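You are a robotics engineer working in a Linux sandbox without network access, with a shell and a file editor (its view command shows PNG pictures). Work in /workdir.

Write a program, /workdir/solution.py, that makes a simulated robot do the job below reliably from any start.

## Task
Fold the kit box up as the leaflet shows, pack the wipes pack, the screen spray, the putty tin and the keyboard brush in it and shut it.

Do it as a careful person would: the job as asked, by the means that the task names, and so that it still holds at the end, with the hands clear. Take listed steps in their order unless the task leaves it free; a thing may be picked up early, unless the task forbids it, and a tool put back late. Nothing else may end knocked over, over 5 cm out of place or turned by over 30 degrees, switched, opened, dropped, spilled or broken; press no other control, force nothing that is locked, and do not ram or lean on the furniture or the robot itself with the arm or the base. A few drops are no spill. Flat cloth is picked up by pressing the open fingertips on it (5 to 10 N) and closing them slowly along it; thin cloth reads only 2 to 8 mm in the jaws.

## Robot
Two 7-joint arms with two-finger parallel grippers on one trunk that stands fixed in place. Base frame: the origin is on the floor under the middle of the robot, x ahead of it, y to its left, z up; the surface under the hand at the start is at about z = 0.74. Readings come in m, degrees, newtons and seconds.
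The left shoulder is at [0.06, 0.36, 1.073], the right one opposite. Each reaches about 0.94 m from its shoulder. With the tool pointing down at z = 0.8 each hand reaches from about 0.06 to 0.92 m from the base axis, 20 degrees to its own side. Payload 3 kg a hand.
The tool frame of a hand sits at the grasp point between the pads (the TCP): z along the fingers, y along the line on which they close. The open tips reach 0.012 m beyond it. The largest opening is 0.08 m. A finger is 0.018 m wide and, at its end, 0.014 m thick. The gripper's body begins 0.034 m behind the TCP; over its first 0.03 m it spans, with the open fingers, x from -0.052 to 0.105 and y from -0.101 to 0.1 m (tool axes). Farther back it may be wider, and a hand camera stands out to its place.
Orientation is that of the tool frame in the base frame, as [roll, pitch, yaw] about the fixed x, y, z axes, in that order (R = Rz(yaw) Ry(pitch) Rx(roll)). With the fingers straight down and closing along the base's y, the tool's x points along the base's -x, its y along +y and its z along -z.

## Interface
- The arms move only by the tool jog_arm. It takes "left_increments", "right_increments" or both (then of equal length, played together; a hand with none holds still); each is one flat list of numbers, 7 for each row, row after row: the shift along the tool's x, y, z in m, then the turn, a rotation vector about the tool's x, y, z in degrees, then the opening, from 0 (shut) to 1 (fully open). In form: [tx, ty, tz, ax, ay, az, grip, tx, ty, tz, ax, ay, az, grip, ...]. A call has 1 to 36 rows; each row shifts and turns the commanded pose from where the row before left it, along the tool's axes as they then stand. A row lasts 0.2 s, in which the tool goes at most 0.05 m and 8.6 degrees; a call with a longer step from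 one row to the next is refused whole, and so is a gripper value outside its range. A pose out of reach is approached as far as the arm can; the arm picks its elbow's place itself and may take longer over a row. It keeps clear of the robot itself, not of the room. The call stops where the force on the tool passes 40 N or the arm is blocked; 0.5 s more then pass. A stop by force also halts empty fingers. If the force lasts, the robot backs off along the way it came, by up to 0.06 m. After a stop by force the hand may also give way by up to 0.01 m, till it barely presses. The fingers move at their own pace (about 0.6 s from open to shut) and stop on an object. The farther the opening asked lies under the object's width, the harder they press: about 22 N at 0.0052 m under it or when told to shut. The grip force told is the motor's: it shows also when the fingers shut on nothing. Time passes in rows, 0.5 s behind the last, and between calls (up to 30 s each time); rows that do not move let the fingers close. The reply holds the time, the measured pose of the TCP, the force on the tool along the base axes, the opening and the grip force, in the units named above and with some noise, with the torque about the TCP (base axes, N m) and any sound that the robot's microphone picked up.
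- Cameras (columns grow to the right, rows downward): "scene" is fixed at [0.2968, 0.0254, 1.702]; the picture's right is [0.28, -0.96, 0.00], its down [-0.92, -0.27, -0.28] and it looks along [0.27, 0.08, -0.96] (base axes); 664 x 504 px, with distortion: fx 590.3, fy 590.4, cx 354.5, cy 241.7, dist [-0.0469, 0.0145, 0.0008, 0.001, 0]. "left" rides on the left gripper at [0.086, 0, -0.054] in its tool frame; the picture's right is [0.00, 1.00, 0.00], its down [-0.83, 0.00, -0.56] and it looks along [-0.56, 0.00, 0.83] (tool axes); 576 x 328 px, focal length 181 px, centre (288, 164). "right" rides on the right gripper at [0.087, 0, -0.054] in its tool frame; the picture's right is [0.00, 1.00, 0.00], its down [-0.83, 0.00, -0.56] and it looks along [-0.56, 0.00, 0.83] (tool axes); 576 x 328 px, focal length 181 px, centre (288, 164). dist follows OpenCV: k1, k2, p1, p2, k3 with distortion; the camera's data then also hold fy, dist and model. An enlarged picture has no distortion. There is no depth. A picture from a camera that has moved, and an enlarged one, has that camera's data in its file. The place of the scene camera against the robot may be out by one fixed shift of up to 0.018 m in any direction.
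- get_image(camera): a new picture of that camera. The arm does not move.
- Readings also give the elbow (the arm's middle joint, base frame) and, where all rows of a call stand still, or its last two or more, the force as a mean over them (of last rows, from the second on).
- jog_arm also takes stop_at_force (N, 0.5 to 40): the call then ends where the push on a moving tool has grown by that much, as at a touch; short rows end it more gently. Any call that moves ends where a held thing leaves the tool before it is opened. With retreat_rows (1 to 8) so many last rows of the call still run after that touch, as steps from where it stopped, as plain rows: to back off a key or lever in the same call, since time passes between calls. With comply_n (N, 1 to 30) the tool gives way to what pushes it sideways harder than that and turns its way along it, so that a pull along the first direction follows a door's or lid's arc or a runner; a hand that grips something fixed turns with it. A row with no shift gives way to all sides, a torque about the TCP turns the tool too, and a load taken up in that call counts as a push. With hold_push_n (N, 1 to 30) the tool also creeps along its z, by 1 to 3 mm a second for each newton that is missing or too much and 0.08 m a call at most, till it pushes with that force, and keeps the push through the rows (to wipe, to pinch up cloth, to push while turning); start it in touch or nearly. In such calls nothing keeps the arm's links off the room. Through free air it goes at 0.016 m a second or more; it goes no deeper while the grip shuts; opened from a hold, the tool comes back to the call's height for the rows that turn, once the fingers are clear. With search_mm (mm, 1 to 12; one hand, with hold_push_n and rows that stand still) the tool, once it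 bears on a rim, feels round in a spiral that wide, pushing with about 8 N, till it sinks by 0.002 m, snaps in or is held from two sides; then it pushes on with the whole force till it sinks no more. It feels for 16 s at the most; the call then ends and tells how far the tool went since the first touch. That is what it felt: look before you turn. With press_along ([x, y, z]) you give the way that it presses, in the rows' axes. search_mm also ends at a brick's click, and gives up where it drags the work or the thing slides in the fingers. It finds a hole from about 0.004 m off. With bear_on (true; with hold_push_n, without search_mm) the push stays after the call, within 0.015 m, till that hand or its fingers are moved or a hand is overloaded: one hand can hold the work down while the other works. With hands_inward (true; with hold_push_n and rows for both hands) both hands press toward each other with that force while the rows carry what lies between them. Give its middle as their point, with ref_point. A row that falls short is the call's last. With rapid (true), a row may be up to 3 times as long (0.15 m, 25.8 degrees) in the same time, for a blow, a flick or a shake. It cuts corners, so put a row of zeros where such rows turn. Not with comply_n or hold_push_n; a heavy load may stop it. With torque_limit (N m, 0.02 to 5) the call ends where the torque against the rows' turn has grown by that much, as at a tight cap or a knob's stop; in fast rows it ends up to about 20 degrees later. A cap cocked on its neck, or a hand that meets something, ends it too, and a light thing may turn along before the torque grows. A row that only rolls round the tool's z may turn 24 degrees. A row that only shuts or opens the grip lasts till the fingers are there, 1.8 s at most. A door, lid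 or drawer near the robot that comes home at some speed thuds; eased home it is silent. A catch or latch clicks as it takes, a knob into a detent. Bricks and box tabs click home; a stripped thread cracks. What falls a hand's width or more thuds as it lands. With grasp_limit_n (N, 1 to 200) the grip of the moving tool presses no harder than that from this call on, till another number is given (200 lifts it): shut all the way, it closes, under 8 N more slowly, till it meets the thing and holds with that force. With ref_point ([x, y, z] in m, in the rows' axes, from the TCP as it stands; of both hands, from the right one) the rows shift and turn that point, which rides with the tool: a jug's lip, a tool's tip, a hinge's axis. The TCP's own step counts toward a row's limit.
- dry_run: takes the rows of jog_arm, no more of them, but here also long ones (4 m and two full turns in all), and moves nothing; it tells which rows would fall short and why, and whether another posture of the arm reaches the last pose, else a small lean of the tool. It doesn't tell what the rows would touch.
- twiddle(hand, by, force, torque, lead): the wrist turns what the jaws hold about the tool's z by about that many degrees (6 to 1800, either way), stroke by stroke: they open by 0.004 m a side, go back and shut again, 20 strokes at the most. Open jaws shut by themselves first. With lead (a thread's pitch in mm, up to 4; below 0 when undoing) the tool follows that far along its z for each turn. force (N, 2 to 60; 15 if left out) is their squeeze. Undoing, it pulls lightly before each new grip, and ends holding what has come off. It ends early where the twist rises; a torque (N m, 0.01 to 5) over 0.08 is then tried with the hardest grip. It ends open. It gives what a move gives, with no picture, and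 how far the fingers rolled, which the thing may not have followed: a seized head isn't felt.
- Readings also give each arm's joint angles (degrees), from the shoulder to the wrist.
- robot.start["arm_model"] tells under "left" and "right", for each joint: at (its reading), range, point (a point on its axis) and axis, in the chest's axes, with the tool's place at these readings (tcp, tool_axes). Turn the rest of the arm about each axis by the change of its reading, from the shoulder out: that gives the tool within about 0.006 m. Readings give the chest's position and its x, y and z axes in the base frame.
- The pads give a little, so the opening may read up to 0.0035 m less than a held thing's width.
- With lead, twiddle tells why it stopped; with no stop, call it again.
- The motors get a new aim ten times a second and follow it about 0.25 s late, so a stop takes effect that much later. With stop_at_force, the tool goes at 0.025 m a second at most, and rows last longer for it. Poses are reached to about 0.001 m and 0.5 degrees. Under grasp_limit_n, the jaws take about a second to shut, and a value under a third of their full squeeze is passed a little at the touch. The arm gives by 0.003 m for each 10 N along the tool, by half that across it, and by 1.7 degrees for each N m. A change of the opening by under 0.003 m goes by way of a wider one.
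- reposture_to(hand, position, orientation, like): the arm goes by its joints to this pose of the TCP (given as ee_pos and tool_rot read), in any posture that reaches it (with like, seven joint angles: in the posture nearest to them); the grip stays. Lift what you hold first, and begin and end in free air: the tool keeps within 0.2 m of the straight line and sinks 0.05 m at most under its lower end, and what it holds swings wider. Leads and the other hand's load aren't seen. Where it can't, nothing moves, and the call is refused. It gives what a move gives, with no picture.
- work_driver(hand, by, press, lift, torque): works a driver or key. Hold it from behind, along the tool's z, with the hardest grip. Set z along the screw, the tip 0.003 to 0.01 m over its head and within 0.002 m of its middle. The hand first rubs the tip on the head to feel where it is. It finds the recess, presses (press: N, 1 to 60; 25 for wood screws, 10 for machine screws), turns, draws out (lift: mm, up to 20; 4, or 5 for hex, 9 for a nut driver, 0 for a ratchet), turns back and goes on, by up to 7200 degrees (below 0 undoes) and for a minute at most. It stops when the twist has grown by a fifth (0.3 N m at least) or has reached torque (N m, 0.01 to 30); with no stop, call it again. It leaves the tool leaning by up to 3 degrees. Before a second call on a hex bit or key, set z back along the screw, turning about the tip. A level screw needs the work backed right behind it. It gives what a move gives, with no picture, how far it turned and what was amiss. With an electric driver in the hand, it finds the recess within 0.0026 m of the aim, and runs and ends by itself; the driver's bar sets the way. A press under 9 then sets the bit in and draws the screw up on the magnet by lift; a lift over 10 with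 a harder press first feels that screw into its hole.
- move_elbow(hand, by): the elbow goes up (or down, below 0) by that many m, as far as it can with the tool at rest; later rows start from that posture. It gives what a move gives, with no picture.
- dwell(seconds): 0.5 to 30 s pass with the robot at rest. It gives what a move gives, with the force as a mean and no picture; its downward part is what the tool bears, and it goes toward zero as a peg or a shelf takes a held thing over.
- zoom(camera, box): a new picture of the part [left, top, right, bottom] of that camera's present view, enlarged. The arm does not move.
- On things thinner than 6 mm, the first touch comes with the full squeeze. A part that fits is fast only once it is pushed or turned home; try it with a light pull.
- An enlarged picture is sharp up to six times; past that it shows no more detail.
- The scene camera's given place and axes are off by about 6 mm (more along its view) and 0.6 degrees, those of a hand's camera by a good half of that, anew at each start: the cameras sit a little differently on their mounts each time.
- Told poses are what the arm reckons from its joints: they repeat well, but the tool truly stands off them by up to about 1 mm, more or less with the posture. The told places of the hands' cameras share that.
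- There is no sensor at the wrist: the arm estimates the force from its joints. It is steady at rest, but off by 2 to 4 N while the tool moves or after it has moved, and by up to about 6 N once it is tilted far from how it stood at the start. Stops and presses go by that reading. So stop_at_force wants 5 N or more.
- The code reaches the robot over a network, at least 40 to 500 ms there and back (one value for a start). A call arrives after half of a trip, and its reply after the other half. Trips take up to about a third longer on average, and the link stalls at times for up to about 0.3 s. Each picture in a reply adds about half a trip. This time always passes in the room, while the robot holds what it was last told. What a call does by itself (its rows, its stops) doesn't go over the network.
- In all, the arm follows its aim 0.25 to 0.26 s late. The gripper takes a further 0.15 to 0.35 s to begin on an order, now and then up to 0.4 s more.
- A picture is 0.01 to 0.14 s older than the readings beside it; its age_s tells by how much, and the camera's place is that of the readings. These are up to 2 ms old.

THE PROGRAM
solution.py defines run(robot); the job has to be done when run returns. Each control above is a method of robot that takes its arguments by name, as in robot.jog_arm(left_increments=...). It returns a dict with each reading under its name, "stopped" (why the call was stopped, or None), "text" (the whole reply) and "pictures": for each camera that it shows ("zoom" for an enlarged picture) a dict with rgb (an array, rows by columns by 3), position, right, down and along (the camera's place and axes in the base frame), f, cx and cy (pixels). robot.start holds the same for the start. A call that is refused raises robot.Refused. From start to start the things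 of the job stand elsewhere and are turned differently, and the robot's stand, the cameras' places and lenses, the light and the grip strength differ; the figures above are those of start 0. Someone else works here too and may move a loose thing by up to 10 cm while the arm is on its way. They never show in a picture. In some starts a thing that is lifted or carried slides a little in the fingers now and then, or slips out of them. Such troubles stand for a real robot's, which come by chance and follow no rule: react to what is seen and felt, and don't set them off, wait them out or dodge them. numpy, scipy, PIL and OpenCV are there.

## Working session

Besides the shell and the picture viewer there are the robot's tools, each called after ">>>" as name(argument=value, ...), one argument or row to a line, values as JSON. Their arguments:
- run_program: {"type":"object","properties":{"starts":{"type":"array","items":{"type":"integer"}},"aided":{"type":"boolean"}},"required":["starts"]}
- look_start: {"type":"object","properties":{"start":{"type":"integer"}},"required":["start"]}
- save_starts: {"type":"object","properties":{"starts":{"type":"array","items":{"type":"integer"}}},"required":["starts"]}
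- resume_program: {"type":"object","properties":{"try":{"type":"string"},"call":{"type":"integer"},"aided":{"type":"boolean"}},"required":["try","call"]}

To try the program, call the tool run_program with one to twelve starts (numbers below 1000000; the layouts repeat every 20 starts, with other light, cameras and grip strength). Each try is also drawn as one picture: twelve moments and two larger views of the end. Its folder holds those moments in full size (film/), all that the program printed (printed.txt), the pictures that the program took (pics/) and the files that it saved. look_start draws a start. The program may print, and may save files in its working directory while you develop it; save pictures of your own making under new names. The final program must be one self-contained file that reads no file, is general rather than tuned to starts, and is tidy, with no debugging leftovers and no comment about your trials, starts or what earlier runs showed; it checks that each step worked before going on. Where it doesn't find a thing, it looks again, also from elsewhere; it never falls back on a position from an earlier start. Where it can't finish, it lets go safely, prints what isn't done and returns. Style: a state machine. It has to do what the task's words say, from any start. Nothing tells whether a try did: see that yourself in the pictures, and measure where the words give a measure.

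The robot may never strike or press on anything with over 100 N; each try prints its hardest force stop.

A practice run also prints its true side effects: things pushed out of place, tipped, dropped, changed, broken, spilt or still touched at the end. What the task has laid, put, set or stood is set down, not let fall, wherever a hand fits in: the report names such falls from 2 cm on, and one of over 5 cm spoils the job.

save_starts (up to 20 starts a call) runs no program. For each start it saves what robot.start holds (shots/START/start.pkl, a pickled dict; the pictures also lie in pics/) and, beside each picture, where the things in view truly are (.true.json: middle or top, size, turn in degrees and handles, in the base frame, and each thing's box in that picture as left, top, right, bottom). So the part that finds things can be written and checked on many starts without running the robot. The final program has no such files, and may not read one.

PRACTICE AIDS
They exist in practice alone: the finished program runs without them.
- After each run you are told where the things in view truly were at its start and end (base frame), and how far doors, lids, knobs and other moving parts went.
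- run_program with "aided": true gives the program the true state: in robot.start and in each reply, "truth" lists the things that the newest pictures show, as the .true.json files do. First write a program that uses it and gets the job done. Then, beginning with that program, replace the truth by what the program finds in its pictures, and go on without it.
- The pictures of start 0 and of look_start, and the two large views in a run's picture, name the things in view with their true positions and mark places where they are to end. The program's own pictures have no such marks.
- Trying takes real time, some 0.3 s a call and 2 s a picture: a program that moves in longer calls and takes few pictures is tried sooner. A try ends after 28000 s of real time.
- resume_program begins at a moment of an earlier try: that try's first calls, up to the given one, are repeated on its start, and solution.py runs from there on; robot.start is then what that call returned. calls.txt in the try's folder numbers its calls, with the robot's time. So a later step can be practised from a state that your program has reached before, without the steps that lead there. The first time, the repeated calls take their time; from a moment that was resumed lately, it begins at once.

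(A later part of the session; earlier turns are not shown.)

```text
truly, at the start (base frame, m): kit box middle [0.528, 0.044, 0.741], turned 30.0 degrees; wipes pack middle [0.736, 0.197, 0.75], turned 42.0 degrees; kit box inside top [0.527, 0.046, 0.743], turned 30.0 degrees; screen spray middle [0.747, 0.323, 0.75], turned 133.0 degrees; putty tin middle [0.744, -0.018, 0.75], turned 27.0 degrees; keyboard brush middle [0.758, 0.065, 0.749], turned -41.0 degrees; kit box left front ear middle [0.494, -0.103, 0.741], turned to -0.0 degrees (shut 90.0, open 0.0); kit box right lid wing middle [0.5, 0.277, 0.741], turned to 0.0 degrees (shut 90.0, open 0.0); kit box inner wall middle [0.611, -0.098, 0.741], turned to 0.0 degrees (shut 90.0, open 0.0); kit box wall top middle [0.597, -0.074, 0.741], turned to -0.0 degrees (shut 90.0, open 0.0); kit box right back ear middle [0.563, 0.19, 0.741], turned to 0.0 degrees (shut 90.0, open 0.0); kit box front wall middle [0.583, -0.05, 0.741], turned to -0.0 degrees (shut 90.0, open 0.0); kit box left side middle [0.438, -0.008, 0.741], turned to 0.0 degrees (shut 90.0, open 0.0); kit box lid middle [0.421, 0.228, 0.741], turned to -0.0 degrees (shut 90.0, open 0.0); folded teal t-shirt middle [0.564, -0.379, 0.769], turned -89.0 degrees; kit box lid flap middle [0.371, 0.313, 0.741], turned to 0.0 degrees (shut 90.0, open 0.0)
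truly, at the end (base frame, m): kit box middle [0.476, -0.023, 0.741], turned -1.0 degrees; wipes pack middle [0.443, -0.044, 0.753], turned -1.0 degrees; kit box inside top [0.476, -0.021, 0.743], turned -1.0 degrees; screen spray middle [0.449, 0.015, 0.753], turned 89.0 degrees; putty tin middle [0.519, 0.006, 0.753], turned 13.0 degrees; keyboard brush middle [0.51, -0.052, 0.752], turned 179.0 degrees; kit box lid flap middle [0.481, 0.241, 0.841], turned to 98.2 degrees (shut 90.0, open 0.0); kit box lid middle [0.48, 0.179, 0.793], turned to -1.1 degrees (shut 90.0, open 0.0); kit box right lid wing middle [0.553, 0.173, 0.811], turned to 93.2 degrees (shut 90.0, open 0.0); kit box wall top middle [0.474, -0.104, 0.791], turned to 87.0 degrees (shut 90.0, open 0.0); kit box left lid wing middle [0.392, 0.178, 0.806], turned to 44.7 degrees (shut 90.0, open 0.0); kit box inner wall middle [0.474, -0.1, 0.767], turned to 92.2 degrees (shut 90.0, open 0.0); kit box front wall middle [0.474, -0.107, 0.766], turned to 89.4 degrees (shut 90.0, open 0.0); kit box right side middle [0.555, -0.025, 0.766], turned to 89.1 degrees (shut 90.0, open 0.0); kit box left side middle [0.396, -0.022, 0.766], turned to 89.1 degrees (shut 90.0, open 0.0); kit box back wall middle [0.478, 0.084, 0.752], turned to 24.2 degrees (shut 90.0, open 0.0)
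truly, parts that move: kit box left front ear turns from 90 (shut) to 0 (open) degrees: -0 at the start, -42.3 to 141.3 on the way, 89.6 at the end; kit box right lid wing turns from 90 (shut) to 0 (open) degrees: 0 at the start, 0 to 172 on the way, 93.2 at the end; kit box inner wall turns from 90 (shut) to 0 (open) degrees: 0 at the start, 0 to 111.8 on the way, 92.2 at the end; kit box wall top turns from 90 (shut) to 0 (open) degrees: -0 at the start, -0 to 98 on the way, 87 at the end; kit box right back ear turns from 90 (shut) to 0 (open) degrees: 0 at the start, -40.7 to 169.7 on the way, 81.7 at the end; kit box front wall turns from 90 (shut) to 0 (open) degrees: -0 at the start, -0 to 90.5 on the way, 89.4 at the end; kit box left side turns from 90 (shut) to 0 (open) degrees: 0 at the start, -0.1 to 151.8 on the way, 89.1 at the end; kit box lid turns from 90 (shut) to 0 (open) degrees: -0 at the start, -3.4 to 14.3 on the way, -1.1 at the end
pack thing: dropped
pack thing: dropped
pack thing: dropped
TROUBLE-DROP wp [76. 71. 80.] (array([68., 59., 60.]), 13, 4)
TROUBLE pack_thing dropped
TROUBLE-INSP 312 wp flat [263. 234.  10.] top20 tilt0 (array([262., 234.,  10.]), 42, 0)
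TROUBLE-DROP pt [109.  25.  80.] (array([110.,  20.,  10.]), 15, 0)
TROUBLE pack_thing dropped
TROUBLE-INSP 391 pt flat [109.  22.  10.] top21 tilt0 (array([110.,  20.,  10.]), 15, 0)
TROUBLE-DROP kb [95.  2. 80.] (array([163.,   9.,   9.]), 23, 180)
TROUBLE pack_thing dropped
TROUBLE-INSP 446 kb flat [164.   6.   9.] top18 tilt0 (array([162.,   9.,   9.]), 23, 180)
su0 pb15 ssw15 fsw53 ffe67 sfw85 rfw105 lfw110 mr147 fbe163 slf182 clf231(gap17) rbw254 ct273 pt276 pt285! ts293 cp296 ct299 it302 pt312 pt320 cp328 ct331 pt334 pt343 cp351 ct354 pt357 pt366! ts371 cp374 ct377 it380 pt391 pt399 cp407 ct410 pt413 pt422! ts427 cp430 ct433 it436 pt446 pt454 cp462

start 165: the program ran to its end; ended at 1045 s after 648 calls; force stops 1, the hardest at 40 N; side effects: kit spray was dropped, not set down; screen spray was let fall 17 cm into its place; picture: runs/113_start165/film.png
truly, at the start (base frame, m): kit box middle [0.416, -0.025, 0.741], turned -18.0 degrees; wipes pack middle [0.655, 0.117, 0.75], turned 100.0 degrees; kit box inside top [0.417, -0.023, 0.743], turned -18.0 degrees; screen spray middle [0.666, 0.242, 0.75], turned -11.0 degrees; putty tin middle [0.603, -0.117, 0.75], turned -88.0 degrees; keyboard brush middle [0.681, -0.043, 0.749], turned 9.0 degrees; kit box right lid wing middle [0.57, 0.152, 0.741], turned to 0.0 degrees (shut 90.0, open 0.0); kit box lid flap middle [0.51, 0.272, 0.741], turned to 0.0 degrees (shut 90.0, open 0.0); kit box lid middle [0.48, 0.177, 0.741], turned to 0.0 degrees (shut 90.0, open 0.0); kit box right back ear middle [0.548, 0.047, 0.741], turned to 0.0 degrees (shut 90.0, open 0.0); kit box left lid wing middle [0.392, 0.209, 0.741], turned to 0.0 degrees (shut 90.0, open 0.0); kit box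 back wall middle [0.449, 0.079, 0.741], turned to -0.0 degrees (shut 90.0, open 0.0); kit box right front ear middle [0.482, -0.161, 0.741], turned to -0.0 degrees (shut 90.0, open 0.0); kit box right side middle [0.515, -0.056, 0.741], turned to -0.0 degrees (shut 90.0, open 0.0); kit box left back ear middle [0.35, 0.109, 0.741], turned to 0.0 degrees (shut 90.0, open 0.0); kit box front wall middle [0.384, -0.129, 0.741], turned to -0.0 degrees (shut 90.0, open 0.0)
truly, at the end (base frame, m): kit box middle [0.425, -0.114, 0.741], turned 0.0 degrees; wipes pack middle [0.391, -0.136, 0.753], turned 179.0 degrees; kit box inside top [0.425, -0.113, 0.743], turned 0.0 degrees; screen spray middle [0.409, -0.073, 0.753], turned 87.0 degrees; putty tin middle [0.473, -0.063, 0.753], turned -97.0 degrees; keyboard brush middle [0.465, -0.11, 0.752], turned -164.0 degrees; kit box right back ear middle [0.477, -0.032, 0.766], turned to 85.0 degrees (shut 90.0, open 0.0); kit box right side middle [0.504, -0.115, 0.766], turned to 90.1 degrees (shut 90.0, open 0.0); kit box right lid wing middle [0.5, 0.077, 0.819], turned to 92.2 degrees (shut 90.0, open 0.0); kit box back wall middle [0.426, -0.009, 0.753], turned to 28.1 degrees (shut 90.0, open 0.0); kit box left back ear middle [0.374, -0.033, 0.766], turned to 89.6 degrees (shut 90.0, open 0.0); kit box wall top middle [0.424, -0.195, 0.791], turned to 87.9 degrees (shut 90.0, open 0.0); kit box lid middle [0.427, 0.083, 0.801], turned to -1.0 degrees (shut 90.0, open 0.0); kit box left side middle [0.346, -0.114, 0.766], turned to 89.1 degrees (shut 90.0, open 0.0); kit box inner wall middle [0.424, -0.192, 0.767], turned to 91.2 degrees (shut 90.0, open 0.0); kit box front wall middle [0.424, -0.199, 0.766],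 turned to 89.4 degrees (shut 90.0, open 0.0)
truly, parts that move: kit box right lid wing turns from 90 (shut) to 0 (open) degrees: 0 at the start, 0 to 172 on the way, 92.2 at the end; kit box lid flap turns from 90 (shut) to 0 (open) degrees: 0 at the start, 0 to 172 on the way, 97.8 at the end; kit box lid turns from 90 (shut) to 0 (open) degrees: 0 at the start, -3.1 to 11.8 on the way, -1 at the end; kit box right back ear turns from 90 (shut) to 0 (open) degrees: 0 at the start, -34.9 to 167.6 on the way, 85 at the end; kit box left lid wing turns from 90 (shut) to 0 (open) degrees: 0 at the start, -0.1 to 92.6 on the way, 46.9 at the end; kit box back wall turns from 90 (shut) to 0 (open) degrees: -0 at the start, -8.5 to 88.5 on the way, 28.1 at the end; kit box right front ear turns from 90 (shut) to 0 (open) degrees: -0 at the start, -34.3 to 138 on the way, 89.6 at the end; kit box right side turns from 90 (shut) to 0 (open) degrees: -0 at the start, -0 to 149.8 on the way, 90.1 at the end
ed on something beside the putty tin
pick thing: a finger landed on something beside the putty tin
pick thing: a finger landed on something beside the putty tin
pick thing: a finger landed on something beside the putty tin
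not done: pick thing and the steps after it
TROUBLE start_front_wall the front wall still lies flat
TROUBLE-DROP ss [ -9.  56. 192.] (array([-20.,  47.,  13.]), 86, 0)
TROUBLE pack_thing dropped
TROUBLE-DROP pt [88. 21. 80.] (array([67., 21., 25.]), -90, 87)
TROUBLE pack_thing dropped
TROUBLE-INSP 379 pt ASKEW [65. 21. 29.] top52 tilt81 (array([67., 21., 25.]), -90, 87)
TROUBLE lay_flat the putty tin did not lie flat and was set aside
TROUBLE-INSP 412 pt ASKEW [ 182. -101.   22.] top45 tilt86 (array([ 183., -100.,   21.]), 89, 86)
TROUBLE lay_flat the putty tin did not lie flat and was set aside
TROUBLE-INSP 446 pt flat [ 147. -101.   10.] top21 tilt0 (array([ 149., -101.,   10.]), -80, 180)
TROUBLE-DROP kb [78. -8. 80.] (array([33., -6., 22.]), -11, 161)
TROUBLE pack_thing dropped
TROUBLE-INSP 501 kb ASKEW [ 32. -12.  24.] top41 tilt65 (array([34., -7., 22.]), -11, 161)
TROUBLE pick_thing the keyboard brush is not in the fingers
TROUBLE check_packing not in its place: putty tin
TROUBLE-INSP 538 pt ASKEW [46. 52. 18.] top31 tilt7 (array([48., 52., 13.]), 84, 180)
TROUBLE pick_thing a finger landed on something beside the putty tin
TROUBLE-INSP 564 pt ASKEW [46. 52. 18.] top32 tilt11 (array([48., 52., 13.]), 84, 180)
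TROUBLE pick_thing a finger landed on something beside the putty tin
TROUBLE-INSP 590 pt flat [47. 52. 14.] top24 tilt0 (array([48., 52., 13.]), 84, 180)
TROUBLE pick_thing a finger landed on something beside the putty tin
TROUBLE-INSP 616 pt flat [47. 52. 14.] top24 tilt0 (array([49., 52., 13.]), 84, 180)
TROUBLE pick_thing a finger landed on something beside the putty tin
TROUBLE-INSP 642 pt flat [47. 52. 14.] top24 tilt0 (array([49., 52., 13.]), 84, 180)
TROUBLE pick_thing a finger landed on something beside the putty tin
su0 pb15 ssw27 fsw64 ffe78 sfw97! ts122 sfw125 rfw149 lfw154 mr166 fbe183 slf202 clf252(gap17) rbw275 ct295 pt298 pt307 cp315 ct318 pt321 pt330! ts335 cp338 ct341 pt344 pt354! ts359 cp362 ct365 it368 pt379 lf386! ts393 cp396 ct399 it402 pt412 lf419! ts427 cp430 ct433 it436 pt446 pt454 cp462 ct465 pt468 pt477! ts482 cp485 ct488 it491 pt501! ts510 cp513! ts518 cp521 ct524 it527 pt538! ts544 cp547 ct550 it553 pt564! ts570 cp573 ct576 it579 pt590! ts596 cp599 ct602 it605 pt616! ts622 cp625 ct628 it631 pt642!

start 166: the program ran to its end; ended at 959 s after 560 calls; force stops 0; side effects: kit spray was dropped, not set down; screen spray was let fall 17 cm into its place; picture: runs/113_start166/film.png
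truly, at the start (base frame, m): kit box middle [0.437, 0.152, 0.741], turned -19.0 degrees; wipes pack middle [0.673, 0.162, 0.75], turned -25.0 degrees; kit box inside top [0.437, 0.153, 0.743], turned -19.0 degrees; screen spray middle [0.684, 0.267, 0.75], turned -118.0 degrees; putty tin middle [0.668, -0.069, 0.75], turned -42.0 degrees; keyboard brush middle [0.586, 0.046, 0.749], turned 2.0 degrees; kit box right front ear middle [0.499, 0.014, 0.741], turned to -0.0 degrees (shut 90.0, open 0.0); kit box inner wall middle [0.383, -0.003, 0.741], turned to -0.0 degrees (shut 90.0, open 0.0); kit box wall top middle [0.392, 0.023, 0.741], turned to -0.0 degrees (shut 90.0, open 0.0); kit box front wall middle [0.401, 0.049, 0.741], turned to -0.0 degrees (shut 90.0, open 0.0); kit box lid flap middle [0.538, 0.446, 0.741], turned to -0.0 degrees (shut 90.0, open 0.0); kit box lid middle [0.505, 0.353, 0.741], turned to -0.0 degrees (shut 90.0, open 0.0); kit box right lid wing middle [0.595, 0.325, 0.741], turned to 0.0 degrees (shut 90.0, open 0.0); kit box right side middle [0.535, 0.118, 0.741], turned to -0.0 degrees (shut 90.0, open 0.0); kit box left lid wing middle [0.418, 0.386, 0.741], turned to 0.0 degrees (shut 90.0, open 0.0); kit box back wall middle [0.472, 0.255, 0.741], turned to -0.0 degrees (shut 90.0, open 0.0)
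truly, at the end (base frame, m): kit box middle [0.429, -0.09, 0.741], turned -2.0 degrees; wipes pack middle [0.395, -0.11, 0.753], turned -2.0 degrees; kit box inside top [0.429, -0.088, 0.743], turned -2.0 degrees; screen spray middle [0.404, -0.059, 0.753], turned -92.0 degrees; putty tin middle [0.587, -0.114, 0.762], turned -86.0 degrees; keyboard brush middle [0.586, 0.046, 0.749], turned 2.0 degrees; kit box right side middle [0.508, -0.093, 0.766], turned to 89.3 degrees (shut 90.0, open 0.0); kit box wall top middle [0.425, -0.171, 0.791], turned to 87.6 degrees (shut 90.0, open 0.0); kit box right back ear middle [0.483, -0.011, 0.766], turned to 89.2 degrees (shut 90.0, open 0.0); kit box inner wall middle [0.426, -0.167, 0.767], turned to 91.6 degrees (shut 90.0, open 0.0); kit box front wall middle [0.425, -0.174, 0.766], turned to 89.4 degrees (shut 90.0, open 0.0); kit box right lid wing middle [0.509, 0.091, 0.829], turned to 92.4 degrees (shut 90.0, open 0.0); kit box back wall middle [0.433, 0.015, 0.755], turned to 33.8 degrees (shut 90.0, open 0.0); kit box left back ear middle [0.38, -0.007, 0.766], turned to 89.6 degrees (shut 90.0, open 0.0); kit box left side middle [0.349, -0.087, 0.766], turned to 89.1 degrees (shut 90.0, open 0.0); kit box lid middle [0.436, 0.102, 0.811], turned to -1.2 degrees (shut 90.0, open 0.0)
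truly, parts that move: kit box right front ear turns from 90 (shut) to 0 (open) degrees: -0 at the start, -36.7 to 138.7 on the way, 89.6 at the end; kit box inner wall turns from 90 (shut) to 0 (open) degrees: -0 at the start, -0 to 111 on the way, 91.6 at the end; kit box wall top turns from 90 (shut) to 0 (open) degrees: -0 at the start, -0 to 97 on the way, 87.6 at the end; kit box front wall turns from 90 (shut) to 0 (open) degrees: -0 at the start, -0 to 90.5 on the way, 89.4 at the end; kit box lid flap turns from 90 (shut) to 0 (open) degrees: -0 at the start, -0.4 to 172 on the way, 97.9 at the end; kit box lid turns from 90 (shut) to 0 (open) degrees: -0 at the start, -2.8 to 11.1 on the way, -1.2 at the end; kit box right lid wing turns from 90 (shut) to 0 (open) degrees: 0 at the start, 0 to 172 on the way, 92.4 at the end; kit box right side turns from 90 (shut) to 0 (open) degrees: -0 at the start, -0 to 150.4 on the way, 89.3 at the end
pack thing: dropped
pack thing: dropped
pack thing: dropped
lay flat: the putty tin did not lie flat and was set aside
lay flat: the putty tin did not lie flat and was set aside
lay flat: the putty tin did not lie flat and was set aside
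lay flat: the putty tin did not lie flat and was set aside
lay flat: the putty tin did not lie flat and was set aside
not done: lay flat and the steps after it
TROUBLE-DROP wp [36.  9. 80.] (array([21.,  2., 13.]), 0, 0)
TROUBLE pack_thing dropped
TROUBLE-INSP 317 wp flat [22.  2. 13.] top23 tilt0 (array([21.,  2., 13.]), 0, 0)
TROUBLE-DROP ss [-24.  37. 192.] (array([-26.,  30.,  13.]), 90, 0)
TROUBLE pack_thing dropped
TROUBLE-DROP pt [91. 30. 80.] (array([103.,  27.,  22.]), -86, 86)
TROUBLE pack_thing dropped
TROUBLE-INSP 409 pt ASKEW [104.  27.  23.] top46 tilt83 (array([103.,  27.,  22.]), -86, 86)
TROUBLE lay_flat the putty tin did not lie flat and was set aside
TROUBLE-INSP 442 pt ASKEW [180. -21.  21.] top43 tilt85 (array([179., -21.,  21.]), -86, 86)
TROUBLE lay_flat the putty tin did not lie flat and was set aside
TROUBLE-INSP 476 pt ASKEW [152. -18.  20.] top43 tilt86 (array([151., -17.,  21.]), -84, 86)
TROUBLE lay_flat the putty tin did not lie flat and was set aside
TROUBLE-INSP 511 pt ASKEW [150. -20.  21.] top43 tilt87 (array([149., -19.,  21.]), -83, 86)
TROUBLE lay_flat the putty tin did not lie flat and was set aside
TROUBLE-INSP 545 pt ASKEW [150. -19.  21.] top44 tilt86 (array([149., -18.,  21.]), -84, 86)
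TROUBLE lay_flat the putty tin did not lie flat and was set aside
su0 pb15 ssw27 fsw63 ffe77 sfw96 rfw123 lfw129 mr152 fbe171 slf190 clf238(gap18) rbw261 ct280 pt283 pt292! ts297 cp300 ct303 it306 pt317 pt324 cp332 ct335 pt338 pt350! ts355 cp358 ct361 pt364 pt373! ts378 cp381 ct384 it399 pt409 lf416! ts423 cp426 ct429 it432 pt442 lf449! ts457 cp460 ct463 it466 pt476 lf483! ts491 cp494 ct497 it500 pt511 lf518! ts526 cp529 ct532 it535 pt545 lf552!

start 167: the program ran to its end; ended at 778 s after 433 calls; force stops 0; side effects: screen spray was let fall 3 cm into its place; picture: runs/113_start167/film.png
truly, at the start (base frame, m): kit box middle [0.516, -0.04, 0.741], turned 22.0 degrees; wipes pack middle [0.726, -0.031, 0.75], turned 154.0 degrees; kit box inside top [0.516, -0.038, 0.743], turned 22.0 degrees; screen spray middle [0.737, 0.122, 0.75], turned 179.0 degrees; putty tin middle [0.727, -0.116, 0.75], turned 95.0 degrees; keyboard brush middle [0.732, -0.187, 0.749], turned 143.0 degrees; kit box left front ear middle [0.462, -0.18, 0.741], turned to -0.0 degrees (shut 90.0, open 0.0); kit box inner wall middle [0.578, -0.192, 0.741], turned to 0.0 degrees (shut 90.0, open 0.0); kit box wall top middle [0.568, -0.166, 0.741], turned to -0.0 degrees (shut 90.0, open 0.0); kit box front wall middle [0.557, -0.14, 0.741], turned to -0.0 degrees (shut 90.0, open 0.0); kit box left side middle [0.42, -0.079, 0.741], turned to -0.0 degrees (shut 90.0, open 0.0); kit box right lid wing middle [0.522, 0.195, 0.741], turned to 0.0 degrees (shut 90.0, open 0.0); kit box right back ear middle [0.572, 0.1, 0.741], turned to 0.0 degrees (shut 90.0, open 0.0); kit box right front ear middle [0.654, -0.103, 0.741], turned to -0.0 degrees (shut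 90.0, open 0.0); kit box right side middle [0.613, -0.001, 0.741], turned to -0.0 degrees (shut 90.0, open 0.0); kit box lid middle [0.437, 0.157, 0.741], turned to 0.0 degrees (shut 90.0, open 0.0)
truly, at the end (base frame, m): kit box middle [0.518, -0.073, 0.741], turned -1.0 degrees; wipes pack middle [0.484, -0.094, 0.753], turned 179.0 degrees; kit box inside top [0.518, -0.071, 0.743], turned -1.0 degrees; screen spray middle [0.573, -0.024, 0.779], turned -91.0 degrees; putty tin middle [0.727, -0.116, 0.75], turned 95.0 degrees; keyboard brush middle [0.732, -0.187, 0.749], turned 143.0 degrees; kit box right back ear middle [0.57, 0.009, 0.766], turned to 85.3 degrees (shut 90.0, open 0.0); kit box right side middle [0.596, -0.075, 0.766], turned to 90.7 degrees (shut 90.0, open 0.0); kit box right lid wing middle [0.595, 0.123, 0.811], turned to 92.7 degrees (shut 90.0, open 0.0); kit box left back ear middle [0.467, 0.008, 0.766], turned to 90.2 degrees (shut 90.0, open 0.0); kit box back wall middle [0.519, 0.033, 0.751], turned to 23.8 degrees (shut 90.0, open 0.0); kit box wall top middle [0.516, -0.154, 0.791], turned to 88.2 degrees (shut 90.0, open 0.0); kit box lid middle [0.521, 0.129, 0.792], turned to -1.0 degrees (shut 90.0, open 0.0); kit box left side middle [0.438, -0.072, 0.766], turned to 89.2 degrees (shut 90.0, open 0.0); kit box inner wall middle [0.516, -0.15, 0.767], turned to 91.0 degrees (shut 90.0, open 0.0); kit box front wall middle [0.516, -0.158, 0.766], turned to 89.4 degrees (shut 90.0, open 0.0)
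truly, parts that move: kit box left front ear turns from 90 (shut) to 0 (open) degrees: -0 at the start, -36.1 to 141.8 on the way, 89.6 at the end; kit box inner wall turns from 90 (shut) to 0 (open) degrees: 0 at the start, 0 to 111.1 on the way, 91 at the end; kit box wall top turns from 90 (shut) to 0 (open) degrees: -0 at the start, -0 to 97.9 on the way, 88.2 at the end; kit box front wall turns from 90 (shut) to 0 (open) degrees: -0 at the start, -0 to 90.5 on the way, 89.4 at the end; kit box left side turns from 90 (shut) to 0 (open) degrees: -0 at the start, -0 to 150.3 on the way, 89.2 at the end; kit box right lid wing turns from 90 (shut) to 0 (open) degrees: 0 at the start, 0 to 172 on the way, 92.7 at the end; kit box right back ear turns from 90 (shut) to 0 (open) degrees: 0 at the start, -37.6 to 169.3 on the way, 85.3 at the end; kit box right front ear turns from 90 (shut) to 0 (open) degrees: -0 at the start, -37 to 139.6 on the way, 89.6 at the end
pack thing: dropped
pick thing: a finger landed on something beside the screen spray
pick thing: a finger landed on something beside the screen spray
pick thing: a finger landed on something beside the screen spray
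pick thing: a finger landed on something beside the screen spray
pick thing: a finger landed on something beside the screen spray
not done: pick thing and the steps after it
TROUBLE-DROP ss [63. 48. 80.] (array([55., 51., 39.]), -90, 45)
TROUBLE pack_thing dropped
TROUBLE-INSP 327 ss ASKEW [48. 51. 33.] top59 tilt44 (array([55., 51., 39.]), -90, 45)
TROUBLE pick_thing a finger landed on something beside the screen spray
TROUBLE-INSP 352 ss ASKEW [48. 51. 33.] top58 tilt44 (array([55., 51., 39.]), -90, 45)
TROUBLE pick_thing a finger landed on something beside the screen spray
TROUBLE-INSP 377 ss ASKEW [48. 51. 32.] top59 tilt44 (array([55., 50., 39.]), -90, 45)
TROUBLE pick_thing a finger landed on something beside the screen spray
TROUBLE-INSP 402 ss ASKEW [48. 51. 33.] top59 tilt44 (array([55., 50., 39.]), -90, 45)
TROUBLE pick_thing a finger landed on something beside the screen spray
TROUBLE-INSP 427 ss ASKEW [48. 51. 33.] top59 tilt44 (array([55., 50., 39.]), -90, 45)
TROUBLE pick_thing a finger landed on something beside the screen spray
su0 pb15 ssw15 fsw54 ffe68 sfw86 rfw103 lfw108 mr138 fbe154 slf174 clf222(gap17) rbw247 ct267 pt270 pt279 cp287 ct290 pt293 pt302! ts307 cp310 ct313 it316 pt327! ts333 cp336 ct339 it342 pt352! ts358 cp361 ct364 it367 pt377! ts383 cp386 ct389 it392 pt402! ts408 cp411 ct414 it417 pt427!

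start 170: the program ran to its end; ended at 960 s after 615 calls; force stops 0; side effects: none; picture: runs/113_start170/film.png
truly, at the start (base frame, m): kit box middle [0.39, -0.07, 0.741], turned 12.0 degrees; wipes pack middle [0.592, 0.093, 0.75], turned -163.0 degrees; kit box inside top [0.389, -0.068, 0.743], turned 12.0 degrees; screen spray middle [0.487, 0.263, 0.75], turned -12.0 degrees; putty tin middle [0.623, -0.226, 0.75], turned -169.0 degrees; keyboard brush middle [0.614, 0.019, 0.749], turned 170.0 degrees; kit box right lid wing middle [0.436, 0.161, 0.741], turned to 0.0 degrees (shut 90.0, open 0.0); kit box right back ear middle [0.468, 0.058, 0.741], turned to 0.0 degrees (shut 90.0, open 0.0); kit box right front ear middle [0.514, -0.156, 0.741], turned to -0.0 degrees (shut 90.0, open 0.0); box leaflet middle [0.788, 0.071, 0.873], turned -93.0 degrees; kit box inner wall middle [0.424, -0.23, 0.741], turned to 0.0 degrees (shut 90.0, open 0.0); kit box lid flap middle [0.324, 0.234, 0.741], turned to 0.0 degrees (shut 90.0, open 0.0); kit box lid middle [0.345, 0.138, 0.741], turned to 0.0 degrees (shut 90.0, open 0.0); kit box wall top middle [0.418, -0.203, 0.741], turned to -0.0 degrees (shut 90.0, open 0.0); kit box front wall middle [0.412, -0.176, 0.741], turned to -0.0 degrees (shut 90.0, open 0.0); kit box back wall middle [0.367, 0.037, 0.741], turned to -0.0 degrees (shut 90.0, open 0.0)
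truly, at the end (base frame, m): kit box middle [0.37, -0.12, 0.741], turned 21.0 degrees; wipes pack middle [0.346, -0.151, 0.753], turned 21.0 degrees; kit box inside top [0.369, -0.118, 0.743], turned 21.0 degrees; screen spray middle [0.33, -0.095, 0.753], turned 110.0 degrees; putty tin middle [0.399, -0.077, 0.753], turned -167.0 degrees; keyboard brush middle [0.41, -0.133, 0.752], turned 21.0 degrees; kit box lid flap middle [0.282, 0.11, 0.867], turned to 97.7 degrees (shut 90.0, open 0.0); kit box lid middle [0.301, 0.06, 0.81], turned to -1.1 degrees (shut 90.0, open 0.0); kit box right lid wing middle [0.373, 0.079, 0.828], turned to 92.2 degrees (shut 90.0, open 0.0); kit box left lid wing middle [0.221, 0.024, 0.823], turned to 46.5 degrees (shut 90.0, open 0.0); kit box wall top middle [0.399, -0.196, 0.791], turned to 86.5 degrees (shut 90.0, open 0.0); kit box inner wall middle [0.397, -0.192, 0.767], turned to 92.6 degrees (shut 90.0, open 0.0); kit box front wall middle [0.4, -0.199, 0.766], turned to 89.4 degrees (shut 90.0, open 0.0); kit box left side middle [0.296, -0.148, 0.766], turned to 89.1 degrees (shut 90.0, open 0.0); kit box right side middle [0.444, -0.091, 0.766], turned to 89.0 degrees (shut 90.0, open 0.0); kit box back wall middle [0.332, -0.022, 0.755], turned to 33.1 degrees (shut 90.0, open 0.0)
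truly, parts that move: kit box right lid wing turns from 90 (shut) to 0 (open) degrees: 0 at the start, -0.1 to 172 on the way, 92.2 at the end; kit box right back ear turns from 90 (shut) to 0 (open) degrees: 0 at the start, -34.1 to 169.3 on the way, 83.9 at the end; kit box right front ear turns from 90 (shut) to 0 (open) degrees: -0 at the start, -33.6 to 140.4 on the way, 89.6 at the end; kit box inner wall turns from 90 (shut) to 0 (open) degrees: 0 at the start, 0 to 110.3 on the way, 92.6 at the end; kit box lid flap turns from 90 (shut) to 0 (open) degrees: 0 at the start, 0 to 172 on the way, 97.7 at the end; kit box lid turns from 90 (shut) to 0 (open) degrees: 0 at the start, -3.1 to 13.1 on the way, -1.1 at the end; kit box wall top turns from 90 (shut) to 0 (open) degrees: -0 at the start, -0 to 86.5 on the way, 86.5 at the end; kit box front wall turns from 90 (shut) to 0 (open) degrees: -0 at the start, -0 to 91.6 on the way, 89.4 at the end
pack thing: dropped
pack thing: dropped
lay flat: the putty tin did not lie flat and was set aside
pack thing: dropped
lay flat: the keyboard brush did not lie flat and was set aside
lay flat: the keyboard brush did not lie flat and was set aside
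TROUBLE-DROP wp [84. 19. 80.] (array([114.,  82.,  10.]), -84, 0)
TROUBLE pack_thing dropped
TROUBLE-INSP 307 wp flat [114.  82.  10.] top20 tilt0 (array([116.,  82.,  10.]), -84, 0)
TROUBLE-INSP 340 wp flat [165. -27.  10.] top20 tilt0 (array([167., -28.,  10.]), 82, 0)
TROUBLE-DROP pt [56. 10. 80.] (array([56., 13., 13.]), -8, 0)
TROUBLE pack_thing dropped
TROUBLE-INSP 422 pt ASKEW [55. 15. 20.] top35 tilt14 (array([57., 13., 13.]), -8, 0)
TROUBLE lay_flat the putty tin did not lie flat and was set aside
TROUBLE-INSP 456 pt flat [ 141. -158.   10.] top21 tilt0 (array([ 142., -159.,   10.]), -9, 0)
TROUBLE-DROP kb [ 78. -16.  80.] (array([113.,   4.,  30.]), -72, 90)
TROUBLE pack_thing dropped
TROUBLE-INSP 511 kb ASKEW [109.  10.  35.] top65 tilt89 (array([113.,   4.,  30.]), -72, 90)
TROUBLE lay_flat the keyboard brush did not lie flat and was set aside
TROUBLE-INSP 557 kb ASKEW [ 120. -155.   33.] top63 tilt90 (array([ 124., -162.,   30.]), -71, 90)
TROUBLE lay_flat the keyboard brush did not lie flat and was set aside
TROUBLE-INSP 591 kb flat [ 175. -144.    9.] top18 tilt0 (array([ 178., -150.,    9.]), 24, 180)
su0 pb15 ssw28(gap13) fsw62 ffe76 sfw94 rfw112 lfw118 mr144 fbe160 slf179 clf229(gap18) rbw251 ct270 pt273 pt282! ts287 cp290 ct293 it296 pt307 cw307 cp324 ct327 it330 pt340 pt348 cp356 ct359 pt362 pt371 cp379 ct385 pt388 pt397! ts402 cp405 ct408 it411 pt422 lf429! ts436 cp439 ct442 it445 pt456 pt464 cp472 ct475 pt478 pt487! ts492 cp495 ct498 it501 pt511 lf518! ts525 cp528 ct531 it546 pt557 lf564! ts572 cp575 ct578 it581 pt591 pt604 cp612

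start 172: the program ran to its end; ended at 779 s after 501 calls; force stops 0; side effects: putty tin was let fall 5 cm into its place; picture: runs/113_start172/film.png
truly, at the start (base frame, m): kit box middle [0.458, 0.203, 0.741], turned 161.0 degrees; wipes pack middle [0.649, 0.096, 0.75], turned -141.0 degrees; kit box inside top [0.457, 0.202, 0.743], turned 161.0 degrees; screen spray middle [0.734, 0.301, 0.75], turned -113.0 degrees; putty tin middle [0.682, -0.08, 0.75], turned -61.0 degrees; keyboard brush middle [0.639, -0.176, 0.749], turned 162.0 degrees; kit box left front ear middle [0.592, 0.273, 0.741], turned to -0.0 degrees (shut 90.0, open 0.0); kit box inner wall middle [0.512, 0.358, 0.741], turned to -0.0 degrees (shut 90.0, open 0.0); kit box wall top middle [0.503, 0.332, 0.741], turned to -0.0 degrees (shut 90.0, open 0.0); kit box front wall middle [0.494, 0.306, 0.741], turned to -0.0 degrees (shut 90.0, open 0.0); kit box left lid wing middle [0.475, -0.031, 0.741], turned to 0.0 degrees (shut 90.0, open 0.0); kit box left side middle [0.556, 0.169, 0.741], turned to -0.0 degrees (shut 90.0, open 0.0); kit box right front ear middle [0.397, 0.341, 0.741], turned to -0.0 degrees (shut 90.0, open 0.0); kit box lid middle [0.388, 0.003, 0.741], turned to 0.0 degrees (shut 90.0, open 0.0); kit box lid flap middle [0.355, -0.091, 0.741], turned to 0.0 degrees (shut 90.0, open 0.0); kit box left back ear middle [0.52, 0.067, 0.741], turned to 0.0 degrees (shut 90.0, open 0.0)
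truly, at the end (base frame, m): kit box middle [0.422, 0.115, 0.741], turned -180.0 degrees; wipes pack middle [0.389, 0.137, 0.753], turned -180.0 degrees; kit box inside top [0.422, 0.113, 0.743], turned -180.0 degrees; screen spray middle [0.397, 0.075, 0.753], turned -90.0 degrees; putty tin middle [0.462, 0.086, 0.753], turned -76.0 degrees; keyboard brush middle [0.455, 0.144, 0.752], turned -180.0 degrees; kit box lid flap middle [0.423, -0.13, 0.869], turned to 97.6 degrees (shut 90.0, open 0.0); kit box lid middle [0.423, -0.077, 0.811], turned to -1.1 degrees (shut 90.0, open 0.0); kit box left lid wing middle [0.497, -0.069, 0.829], turned to 92.0 degrees (shut 90.0, open 0.0); kit box right lid wing middle [0.335, -0.072, 0.825], turned to 47.0 degrees (shut 90.0, open 0.0); kit box wall top middle [0.422, 0.196, 0.791], turned to 87.6 degrees (shut 90.0, open 0.0); kit box inner wall middle [0.422, 0.192, 0.767], turned to 91.6 degrees (shut 90.0, open 0.0); kit box front wall middle [0.422, 0.199, 0.766], turned to 89.4 degrees (shut 90.0, open 0.0); kit box right side middle [0.343, 0.115, 0.766], turned to 89.1 degrees (shut 90.0, open 0.0); kit box left side middle [0.502, 0.115, 0.766], turned to 89.5 degrees (shut 90.0, open 0.0); kit box back wall middle [0.423, 0.01, 0.755], turned to 33.6 degrees (shut 90.0, open 0.0)
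truly, parts that move: kit box left front ear turns from 90 (shut) to 0 (open) degrees: -0 at the start, -34.7 to 140.3 on the way, 89.6 at the end; kit box inner wall turns from 90 (shut) to 0 (open) degrees: -0 at the start, -0.1 to 110.4 on the way, 91.6 at the end; kit box wall top turns from 90 (shut) to 0 (open) degrees: -0 at the start, -0 to 97.3 on the way, 87.6 at the end; kit box front wall turns from 90 (shut) to 0 (open) degrees: -0 at the start, -0.1 to 90.5 on the way, 89.4 at the end; kit box left lid wing turns from 90 (shut) to 0 (open) degrees: 0 at the start, -0.1 to 172 on the way, 92 at the end; kit box left side turns from 90 (shut) to 0 (open) degrees: -0 at the start, -0 to 149.9 on the way, 89.5 at the end; kit box right front ear turns from 90 (shut) to 0 (open) degrees: -0 at the start, -40.5 to 140.1 on the way, 89.6 at the end; kit box lid turns from 90 (shut) to 0 (open) degrees: 0 at the start, -2.5 to 10.5 on the way, -1.1 at the end
pack thing: dropped
lay flat: the screen spray did not lie flat and was set aside
pack thing: dropped
pack thing: dropped
lay flat: the keyboard brush did not lie flat and was set aside
TROUBLE-DROP ss [ 75. -29.  80.] (array([ 57., -24.,  42.]), 83, 51)
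TROUBLE pack_thing dropped
TROUBLE-INSP 338 ss ASKEW [ 51. -25.  35.] top63 tilt52 (array([ 58., -23.,  42.]), 83, 51)
TROUBLE lay_flat the screen spray did not lie flat and was set aside
TROUBLE-INSP 371 ss flat [  37. -179.   10.] top20 tilt0 (array([  48., -179.,   10.]), -89, 0)
TROUBLE-DROP pt [63. 36. 80.] (array([40., 28., 13.]), -76, 0)
TROUBLE pack_thing dropped
TROUBLE-DROP kb [ 54. -16.  80.] (array([56., -8., 33.]), -20, 59)
TROUBLE pack_thing dropped
TROUBLE-INSP 449 kb ASKEW [ 55. -13.  38.] top67 tilt68 (array([55., -7., 33.]), -20, 59)
TROUBLE lay_flat the keyboard brush did not lie flat and was set aside
TROUBLE-INSP 482 kb flat [  56. -194.    9.] top18 tilt0 (array([  57., -188.,    9.]), 12, 0)
su0 pb15 ssw38 fsw72 ffe86 sfw104 rfw121 lfw126 mr140 fbe156 slf175 clf224(gap18) rbw247 ct266 pt269 pt279 cp287 ct290 pt293 pt302! ts307 cp310 ct313 it328 pt338 lf345! ts352 cp355 ct358 it361 pt371 pt379 cp387 ct390 pt393 pt402! ts407 cp410 ct413 pt416 pt425! ts430 cp433 ct436 it439 pt449 lf456! ts463 cp466 ct469 it472 pt482 pt490 cp498

start 153: the program ran to its end; ended at 950 s after 581 calls; force stops 0; side effects: none; picture: runs/113_start153/film.png
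truly, at the start (base frame, m): kit box middle [0.544, -0.06, 0.741], turned 17.0 degrees; wipes pack middle [0.734, 0.011, 0.75], turned -109.0 degrees; kit box inside top [0.543, -0.058, 0.743], turned 17.0 degrees; screen spray middle [0.721, 0.133, 0.75], turned 156.0 degrees; putty tin middle [0.684, -0.306, 0.75], turned 141.0 degrees; keyboard brush middle [0.746, -0.213, 0.749], turned 121.0 degrees; kit box inner wall middle [0.591, -0.217, 0.741], turned to 0.0 degrees (shut 90.0, open 0.0); kit box right lid wing middle [0.572, 0.173, 0.741], turned to 0.0 degrees (shut 90.0, open 0.0); kit box right back ear middle [0.612, 0.074, 0.741], turned to 0.0 degrees (shut 90.0, open 0.0); kit box wall top middle [0.583, -0.191, 0.741], turned to -0.0 degrees (shut 90.0, open 0.0); kit box left front ear middle [0.476, -0.195, 0.741], turned to -0.0 degrees (shut 90.0, open 0.0); folded teal t-shirt middle [0.564, -0.579, 0.769], turned -89.0 degrees; kit box front wall middle [0.575, -0.164, 0.741], turned to -0.0 degrees (shut 90.0, open 0.0); folded teal t-shirt middle [0.569, -0.572, 0.75], turned -91.0 degrees; kit box lid middle [0.483, 0.144, 0.741], turned to 0.0 degrees (shut 90.0, open 0.0); kit box back wall middle [0.513, 0.044, 0.741], turned to -0.0 degrees (shut 90.0, open 0.0)
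truly, at the end (base frame, m): kit box middle [0.503, -0.123, 0.741], turned -1.0 degrees; wipes pack middle [0.471, -0.147, 0.753], turned -1.0 degrees; kit box inside top [0.503, -0.121, 0.743], turned -1.0 degrees; screen spray middle [0.478, -0.085, 0.753], turned -91.0 degrees; putty tin middle [0.546, -0.094, 0.753], turned 140.0 degrees; keyboard brush middle [0.554, -0.16, 0.772], turned 19.0 degrees; kit box wall top middle [0.501, -0.204, 0.791], turned to 87.9 degrees (shut 90.0, open 0.0); kit box right side middle [0.582, -0.124, 0.766], turned to 89.7 degrees (shut 90.0, open 0.0); kit box inner wall middle [0.501, -0.2, 0.767], turned to 91.3 degrees (shut 90.0, open 0.0); kit box front wall middle [0.501, -0.207, 0.766], turned to 89.4 degrees (shut 90.0, open 0.0); kit box right back ear middle [0.556, -0.04, 0.766], turned to 84.8 degrees (shut 90.0, open 0.0); kit box left side middle [0.423, -0.121, 0.766], turned to 89.1 degrees (shut 90.0, open 0.0); kit box left back ear middle [0.452, -0.038, 0.766], turned to 84.1 degrees (shut 90.0, open 0.0); kit box back wall middle [0.505, -0.018, 0.755], turned to 33.2 degrees (shut 90.0, open 0.0); kit box right lid wing middle [0.58, 0.061, 0.828], turned to 92.4 degrees (shut 90.0, open 0.0); kit box lid middle [0.507, 0.069, 0.81], turned to -1.1 degrees (shut 90.0, open 0.0)
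truly, parts that move: kit box inner wall turns from 90 (shut) to 0 (open) degrees: 0 at the start, 0 to 110.7 on the way, 91.3 at the end; kit box right lid wing turns from 90 (shut) to 0 (open) degrees: 0 at the start, -0.1 to 172 on the way, 92.4 at the end; kit box right back ear turns from 90 (shut) to 0 (open) degrees: 0 at the start, -43.3 to 168.9 on the way, 84.8 at the end; kit box wall top turns from 90 (shut) to 0 (open) degrees: -0 at the start, -0 to 97 on the way, 87.9 at the end; kit box left front ear turns from 90 (shut) to 0 (open) degrees: -0 at the start, -30.5 to 141.6 on the way, 89.6 at the end; kit box front wall turns from 90 (shut) to 0 (open) degrees: -0 at the start, -0 to 90.5 on the way, 89.4 at the end; kit box lid turns from 90 (shut) to 0 (open) degrees: 0 at the start, -2.7 to 13.7 on the way, -1.1 at the end; kit box back wall turns from 90 (shut) to 0 (open) degrees: -0 at the start, -8.5 to 88.4 on the way, 33.2 at the end
pack thing: dropped
lay flat: the wipes pack did not lie flat and was set aside
pack thing: dropped
pack thing: dropped
pick thing: a finger landed on something beside the keyboard brush
pick thing: a finger landed on something beside the keyboard brush
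pick thing: a finger landed on something beside the keyboard brush
pick thing: a finger landed on something beside the keyboard brush
pick thing: a finger landed on something beside the keyboard brush
not done: pick thing and the steps after it
TROUBLE-DROP wp [ 5.  2. 80.] (array([ 1., -2., 13.]), -13, 0)
TROUBLE pack_thing dropped
TROUBLE-INSP 289 wp ASKEW [-1. -1. 15.] top31 tilt14 (array([ 1., -2., 13.]), -13, 0)
TROUBLE lay_flat the wipes pack did not lie flat and was set aside
TROUBLE-INSP 322 wp flat [ -20. -200.   10.] top20 tilt0 (array([ -18., -201.,   10.]), -13, 0)
TROUBLE-DROP pt [108. -64.  80.] (array([114., -60.,  10.]), -37, 0)
TROUBLE pack_thing dropped
TROUBLE-INSP 400 pt flat [113. -59.  10.] top21 tilt0 (array([115., -60.,  10.]), -37, 0)
TROUBLE-DROP kb [ 60. -36.  80.] (array([ 54., -38.,  32.]), 20, 52)
TROUBLE pack_thing dropped
TROUBLE-INSP 459 kb ASKEW [ 53. -42.  36.] top64 tilt52 (array([ 54., -38.,  32.]), 20, 52)
TROUBLE pick_thing a finger landed on something beside the keyboard brush
TROUBLE-INSP 488 kb ASKEW [ 53. -43.  37.] top64 tilt49 (array([ 54., -38.,  32.]), 20, 52)
TROUBLE pick_thing a finger landed on something beside the keyboard brush
TROUBLE-INSP 517 kb ASKEW [ 53. -43.  37.] top65 tilt78 (array([ 54., -38.,  32.]), 20, 52)
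TROUBLE pick_thing a finger landed on something beside the keyboard brush
TROUBLE-INSP 546 kb ASKEW [ 53. -41.  36.] top63 tilt52 (array([ 53., -37.,  32.]), 20, 53)
TROUBLE pick_thing a finger landed on something beside the keyboard brush
TROUBLE-INSP 575 kb ASKEW [ 52. -41.  36.] top63 tilt52 (array([ 53., -37.,  32.]), 20, 53)
TROUBLE pick_thing a finger landed on something beside the keyboard brush
su0 pb15 ssw15 fsw54 ffe68 sfw87 rfw103 lfw108 mr124 fbe140 slf160 clf208(gap17) rbw232 ct252 pt255 pt264! ts269 cp272 ct275 it278 pt289 lf296! ts303 cp306 ct309 it312 pt322 pt330 cp338 ct341 pt344 pt353 cp361 ct364 pt367 pt376! ts381 cp384 ct387 it390 pt400 pt408 cp416 ct419 pt422 pt431! ts436 cp439 ct442 it449 pt459! ts465 cp468 ct471 it478 pt488! ts494 cp497 ct500 it507 pt517! ts523 cp526 ct529 it536 pt546! ts552 cp555 ct558 it565 pt575!

start 156: the program ran to its end; ended at 946 s after 569 calls; force stops 0; side effects: none; picture: runs/113_start156/film.png
truly, at the start (base frame, m): kit box middle [0.497, 0.02, 0.741], turned 6.0 degrees; wipes pack middle [0.663, 0.161, 0.75], turned -61.0 degrees; kit box inside top [0.497, 0.021, 0.743], turned 6.0 degrees; screen spray middle [0.718, 0.34, 0.75], turned -12.0 degrees; putty tin middle [0.688, -0.12, 0.75], turned -137.0 degrees; keyboard brush middle [0.727, 0.009, 0.749], turned -146.0 degrees; kit box lid flap middle [0.467, 0.329, 0.741], turned to 0.0 degrees (shut 90.0, open 0.0); kit box left lid wing middle [0.383, 0.225, 0.741], turned to 0.0 degrees (shut 90.0, open 0.0); kit box lid middle [0.477, 0.231, 0.741], turned to 0.0 degrees (shut 90.0, open 0.0); kit box right lid wing middle [0.569, 0.243, 0.741], turned to 0.0 degrees (shut 90.0, open 0.0); kit box back wall middle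 [0.487, 0.128, 0.741], turned to -0.0 degrees (shut 90.0, open 0.0); kit box left back ear middle [0.384, 0.117, 0.741], turned to 0.0 degrees (shut 90.0, open 0.0); kit box inner wall middle [0.513, -0.144, 0.741], turned to 0.0 degrees (shut 90.0, open 0.0); kit box wall top middle [0.511, -0.116, 0.741], turned to -0.0 degrees (shut 90.0, open 0.0); kit box front wall middle [0.508, -0.089, 0.741], turned to -0.0 degrees (shut 90.0, open 0.0); kit box left front ear middle [0.405, -0.1, 0.741], turned to -0.0 degrees (shut 90.0, open 0.0)
truly, at the end (base frame, m): kit box middle [0.468, -0.049, 0.741], turned -2.0 degrees; wipes pack middle [0.434, -0.07, 0.753], turned -2.0 degrees; kit box inside top [0.468, -0.047, 0.743], turned -2.0 degrees; screen spray middle [0.443, -0.014, 0.753], turned 88.0 degrees; putty tin middle [0.51, -0.021, 0.753], turned -116.0 degrees; keyboard brush middle [0.5, -0.08, 0.752], turned 178.0 degrees; kit box lid flap middle [0.474, 0.202, 0.86], turned to 97.9 degrees (shut 90.0, open 0.0); kit box lid middle [0.473, 0.146, 0.805], turned to 0.6 degrees (shut 90.0, open 0.0); kit box right lid wing middle [0.547, 0.138, 0.823], turned to 92.5 degrees (shut 90.0, open 0.0); kit box wall top middle [0.466, -0.13, 0.791], turned to 88.6 degrees (shut 90.0, open 0.0); kit box left lid wing middle [0.385, 0.145, 0.818], turned to 43.6 degrees (shut 90.0, open 0.0); kit box inner wall middle [0.466, -0.126, 0.766], turned to 90.6 degrees (shut 90.0, open 0.0); kit box front wall middle [0.466, -0.133, 0.766], turned to 89.4 degrees (shut 90.0, open 0.0); kit box left side middle [0.389, -0.047, 0.766], turned to 89.1 degrees (shut 90.0, open 0.0); kit box right side middle [0.547, -0.051, 0.766], turned to 89.8 degrees (shut 90.0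, open 0.0); kit box back wall middle [0.471, 0.056, 0.754], turned to 29.4 degrees (shut 90.0, open 0.0)
truly, parts that move: kit box lid flap turns from 90 (shut) to 0 (open) degrees: 0 at the start, 0 to 172 on the way, 97.9 at the end; kit box left lid wing turns from 90 (shut) to 0 (open) degrees: 0 at the start, -0.1 to 86.3 on the way, 43.6 at the end; kit box lid turns from 90 (shut) to 0 (open) degrees: 0 at the start, -1.2 to 15.9 on the way, 0.6 at the end; kit box right lid wing turns from 90 (shut) to 0 (open) degrees: 0 at the start, 0 to 172 on the way, 92.5 at the end; kit box back wall turns from 90 (shut) to 0 (open) degrees: -0 at the start, -10 to 78.1 on the way, 29.4 at the end; kit box left back ear turns from 90 (shut) to 0 (open) degrees: 0 at the start, -31.9 to 172 on the way, 83.4 at the end; kit box inner wall turns from 90 (shut) to 0 (open) degrees: 0 at the start, 0 to 109.9 on the way, 90.6 at the end; kit box wall top turns from 90 (shut) to 0 (open) degrees: -0 at the start, -0 to 96.6 on the way, 88.6 at the end
pack thing: dropped
lay flat: the wipes pack did not lie flat and was set aside
pack thing: dropped
lay flat: the screen spray did not lie flat and was set aside
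pack thing: dropped
lay flat: the putty tin did not lie flat and was set aside
lay flat: the putty tin did not lie flat and was set aside
TROUBLE-DROP wp [61. 11. 80.] (array([53., 10., 36.]), 0, 48)
TROUBLE pack_thing dropped
TROUBLE-INSP 284 wp ASKEW [51.  9. 36.] top67 tilt48 (array([53., 10., 36.]), 0, 48)
TROUBLE lay_flat the wipes pack did not lie flat and was set aside
TROUBLE-INSP 317 wp flat [159.  18.  10.] top20 tilt0 (array([161.,  19.,  10.]), 1, 0)
TROUBLE-DROP ss [108.  52.  80.] (array([115.,  55.,  34.]), -89, 39)
TROUBLE pack_thing dropped
TROUBLE-INSP 372 ss ASKEW [122.  55.  27.] top52 tilt40 (array([115.,  56.,  34.]), -89, 39)
TROUBLE lay_flat the screen spray did not lie flat and was set aside
TROUBLE-INSP 405 ss flat [165.  19.  10.] top20 tilt0 (array([157.,  19.,  10.]), -88, 0)
TROUBLE-DROP pt [82.  9. 80.] (array([60., 33., 25.]), -86, 86)
TROUBLE pack_thing dropped
TROUBLE-INSP 460 pt ASKEW [58. 32. 28.] top51 tilt78 (array([60., 33., 25.]), -86, 86)
TROUBLE lay_flat the putty tin did not lie flat and was set aside
TROUBLE-INSP 493 pt ASKEW [181. -57.  22.] top44 tilt87 (array([182., -56.,  21.]), -85, 86)
TROUBLE lay_flat the putty tin did not lie flat and was set aside
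TROUBLE-INSP 527 pt flat [141. -61.  10.] top21 tilt0 (array([143., -60.,  10.]), 83, 180)
su0 pb15 ssw15 fsw52 ffe66 sfw85 rfw101 lfw106 mr120 fbe136 slf156 clf203(gap18) rbw227 ct247 pt250 pt259! ts264 cp267 ct270 it273 pt284 lf291! ts298 cp301 ct304 it307 pt317 pt325 cp333 ct336 pt339 pt348! ts353 cp356 ct359 it362 pt372 lf379! ts386 cp389 ct392 it395 pt405 pt413 cp421 ct424 pt427 pt436! ts441 cp444 ct447 it450 pt460 lf467! ts474 cp477 ct480 it483 pt493 lf500! ts508 cp511 ct514 it517 pt527 pt535 cp543 ct546 pt549 pt558 cp566

start 158: the program ran to its end; ended at 890 s after 556 calls; force stops 0; side effects: none; picture: runs/113_start158/film.png
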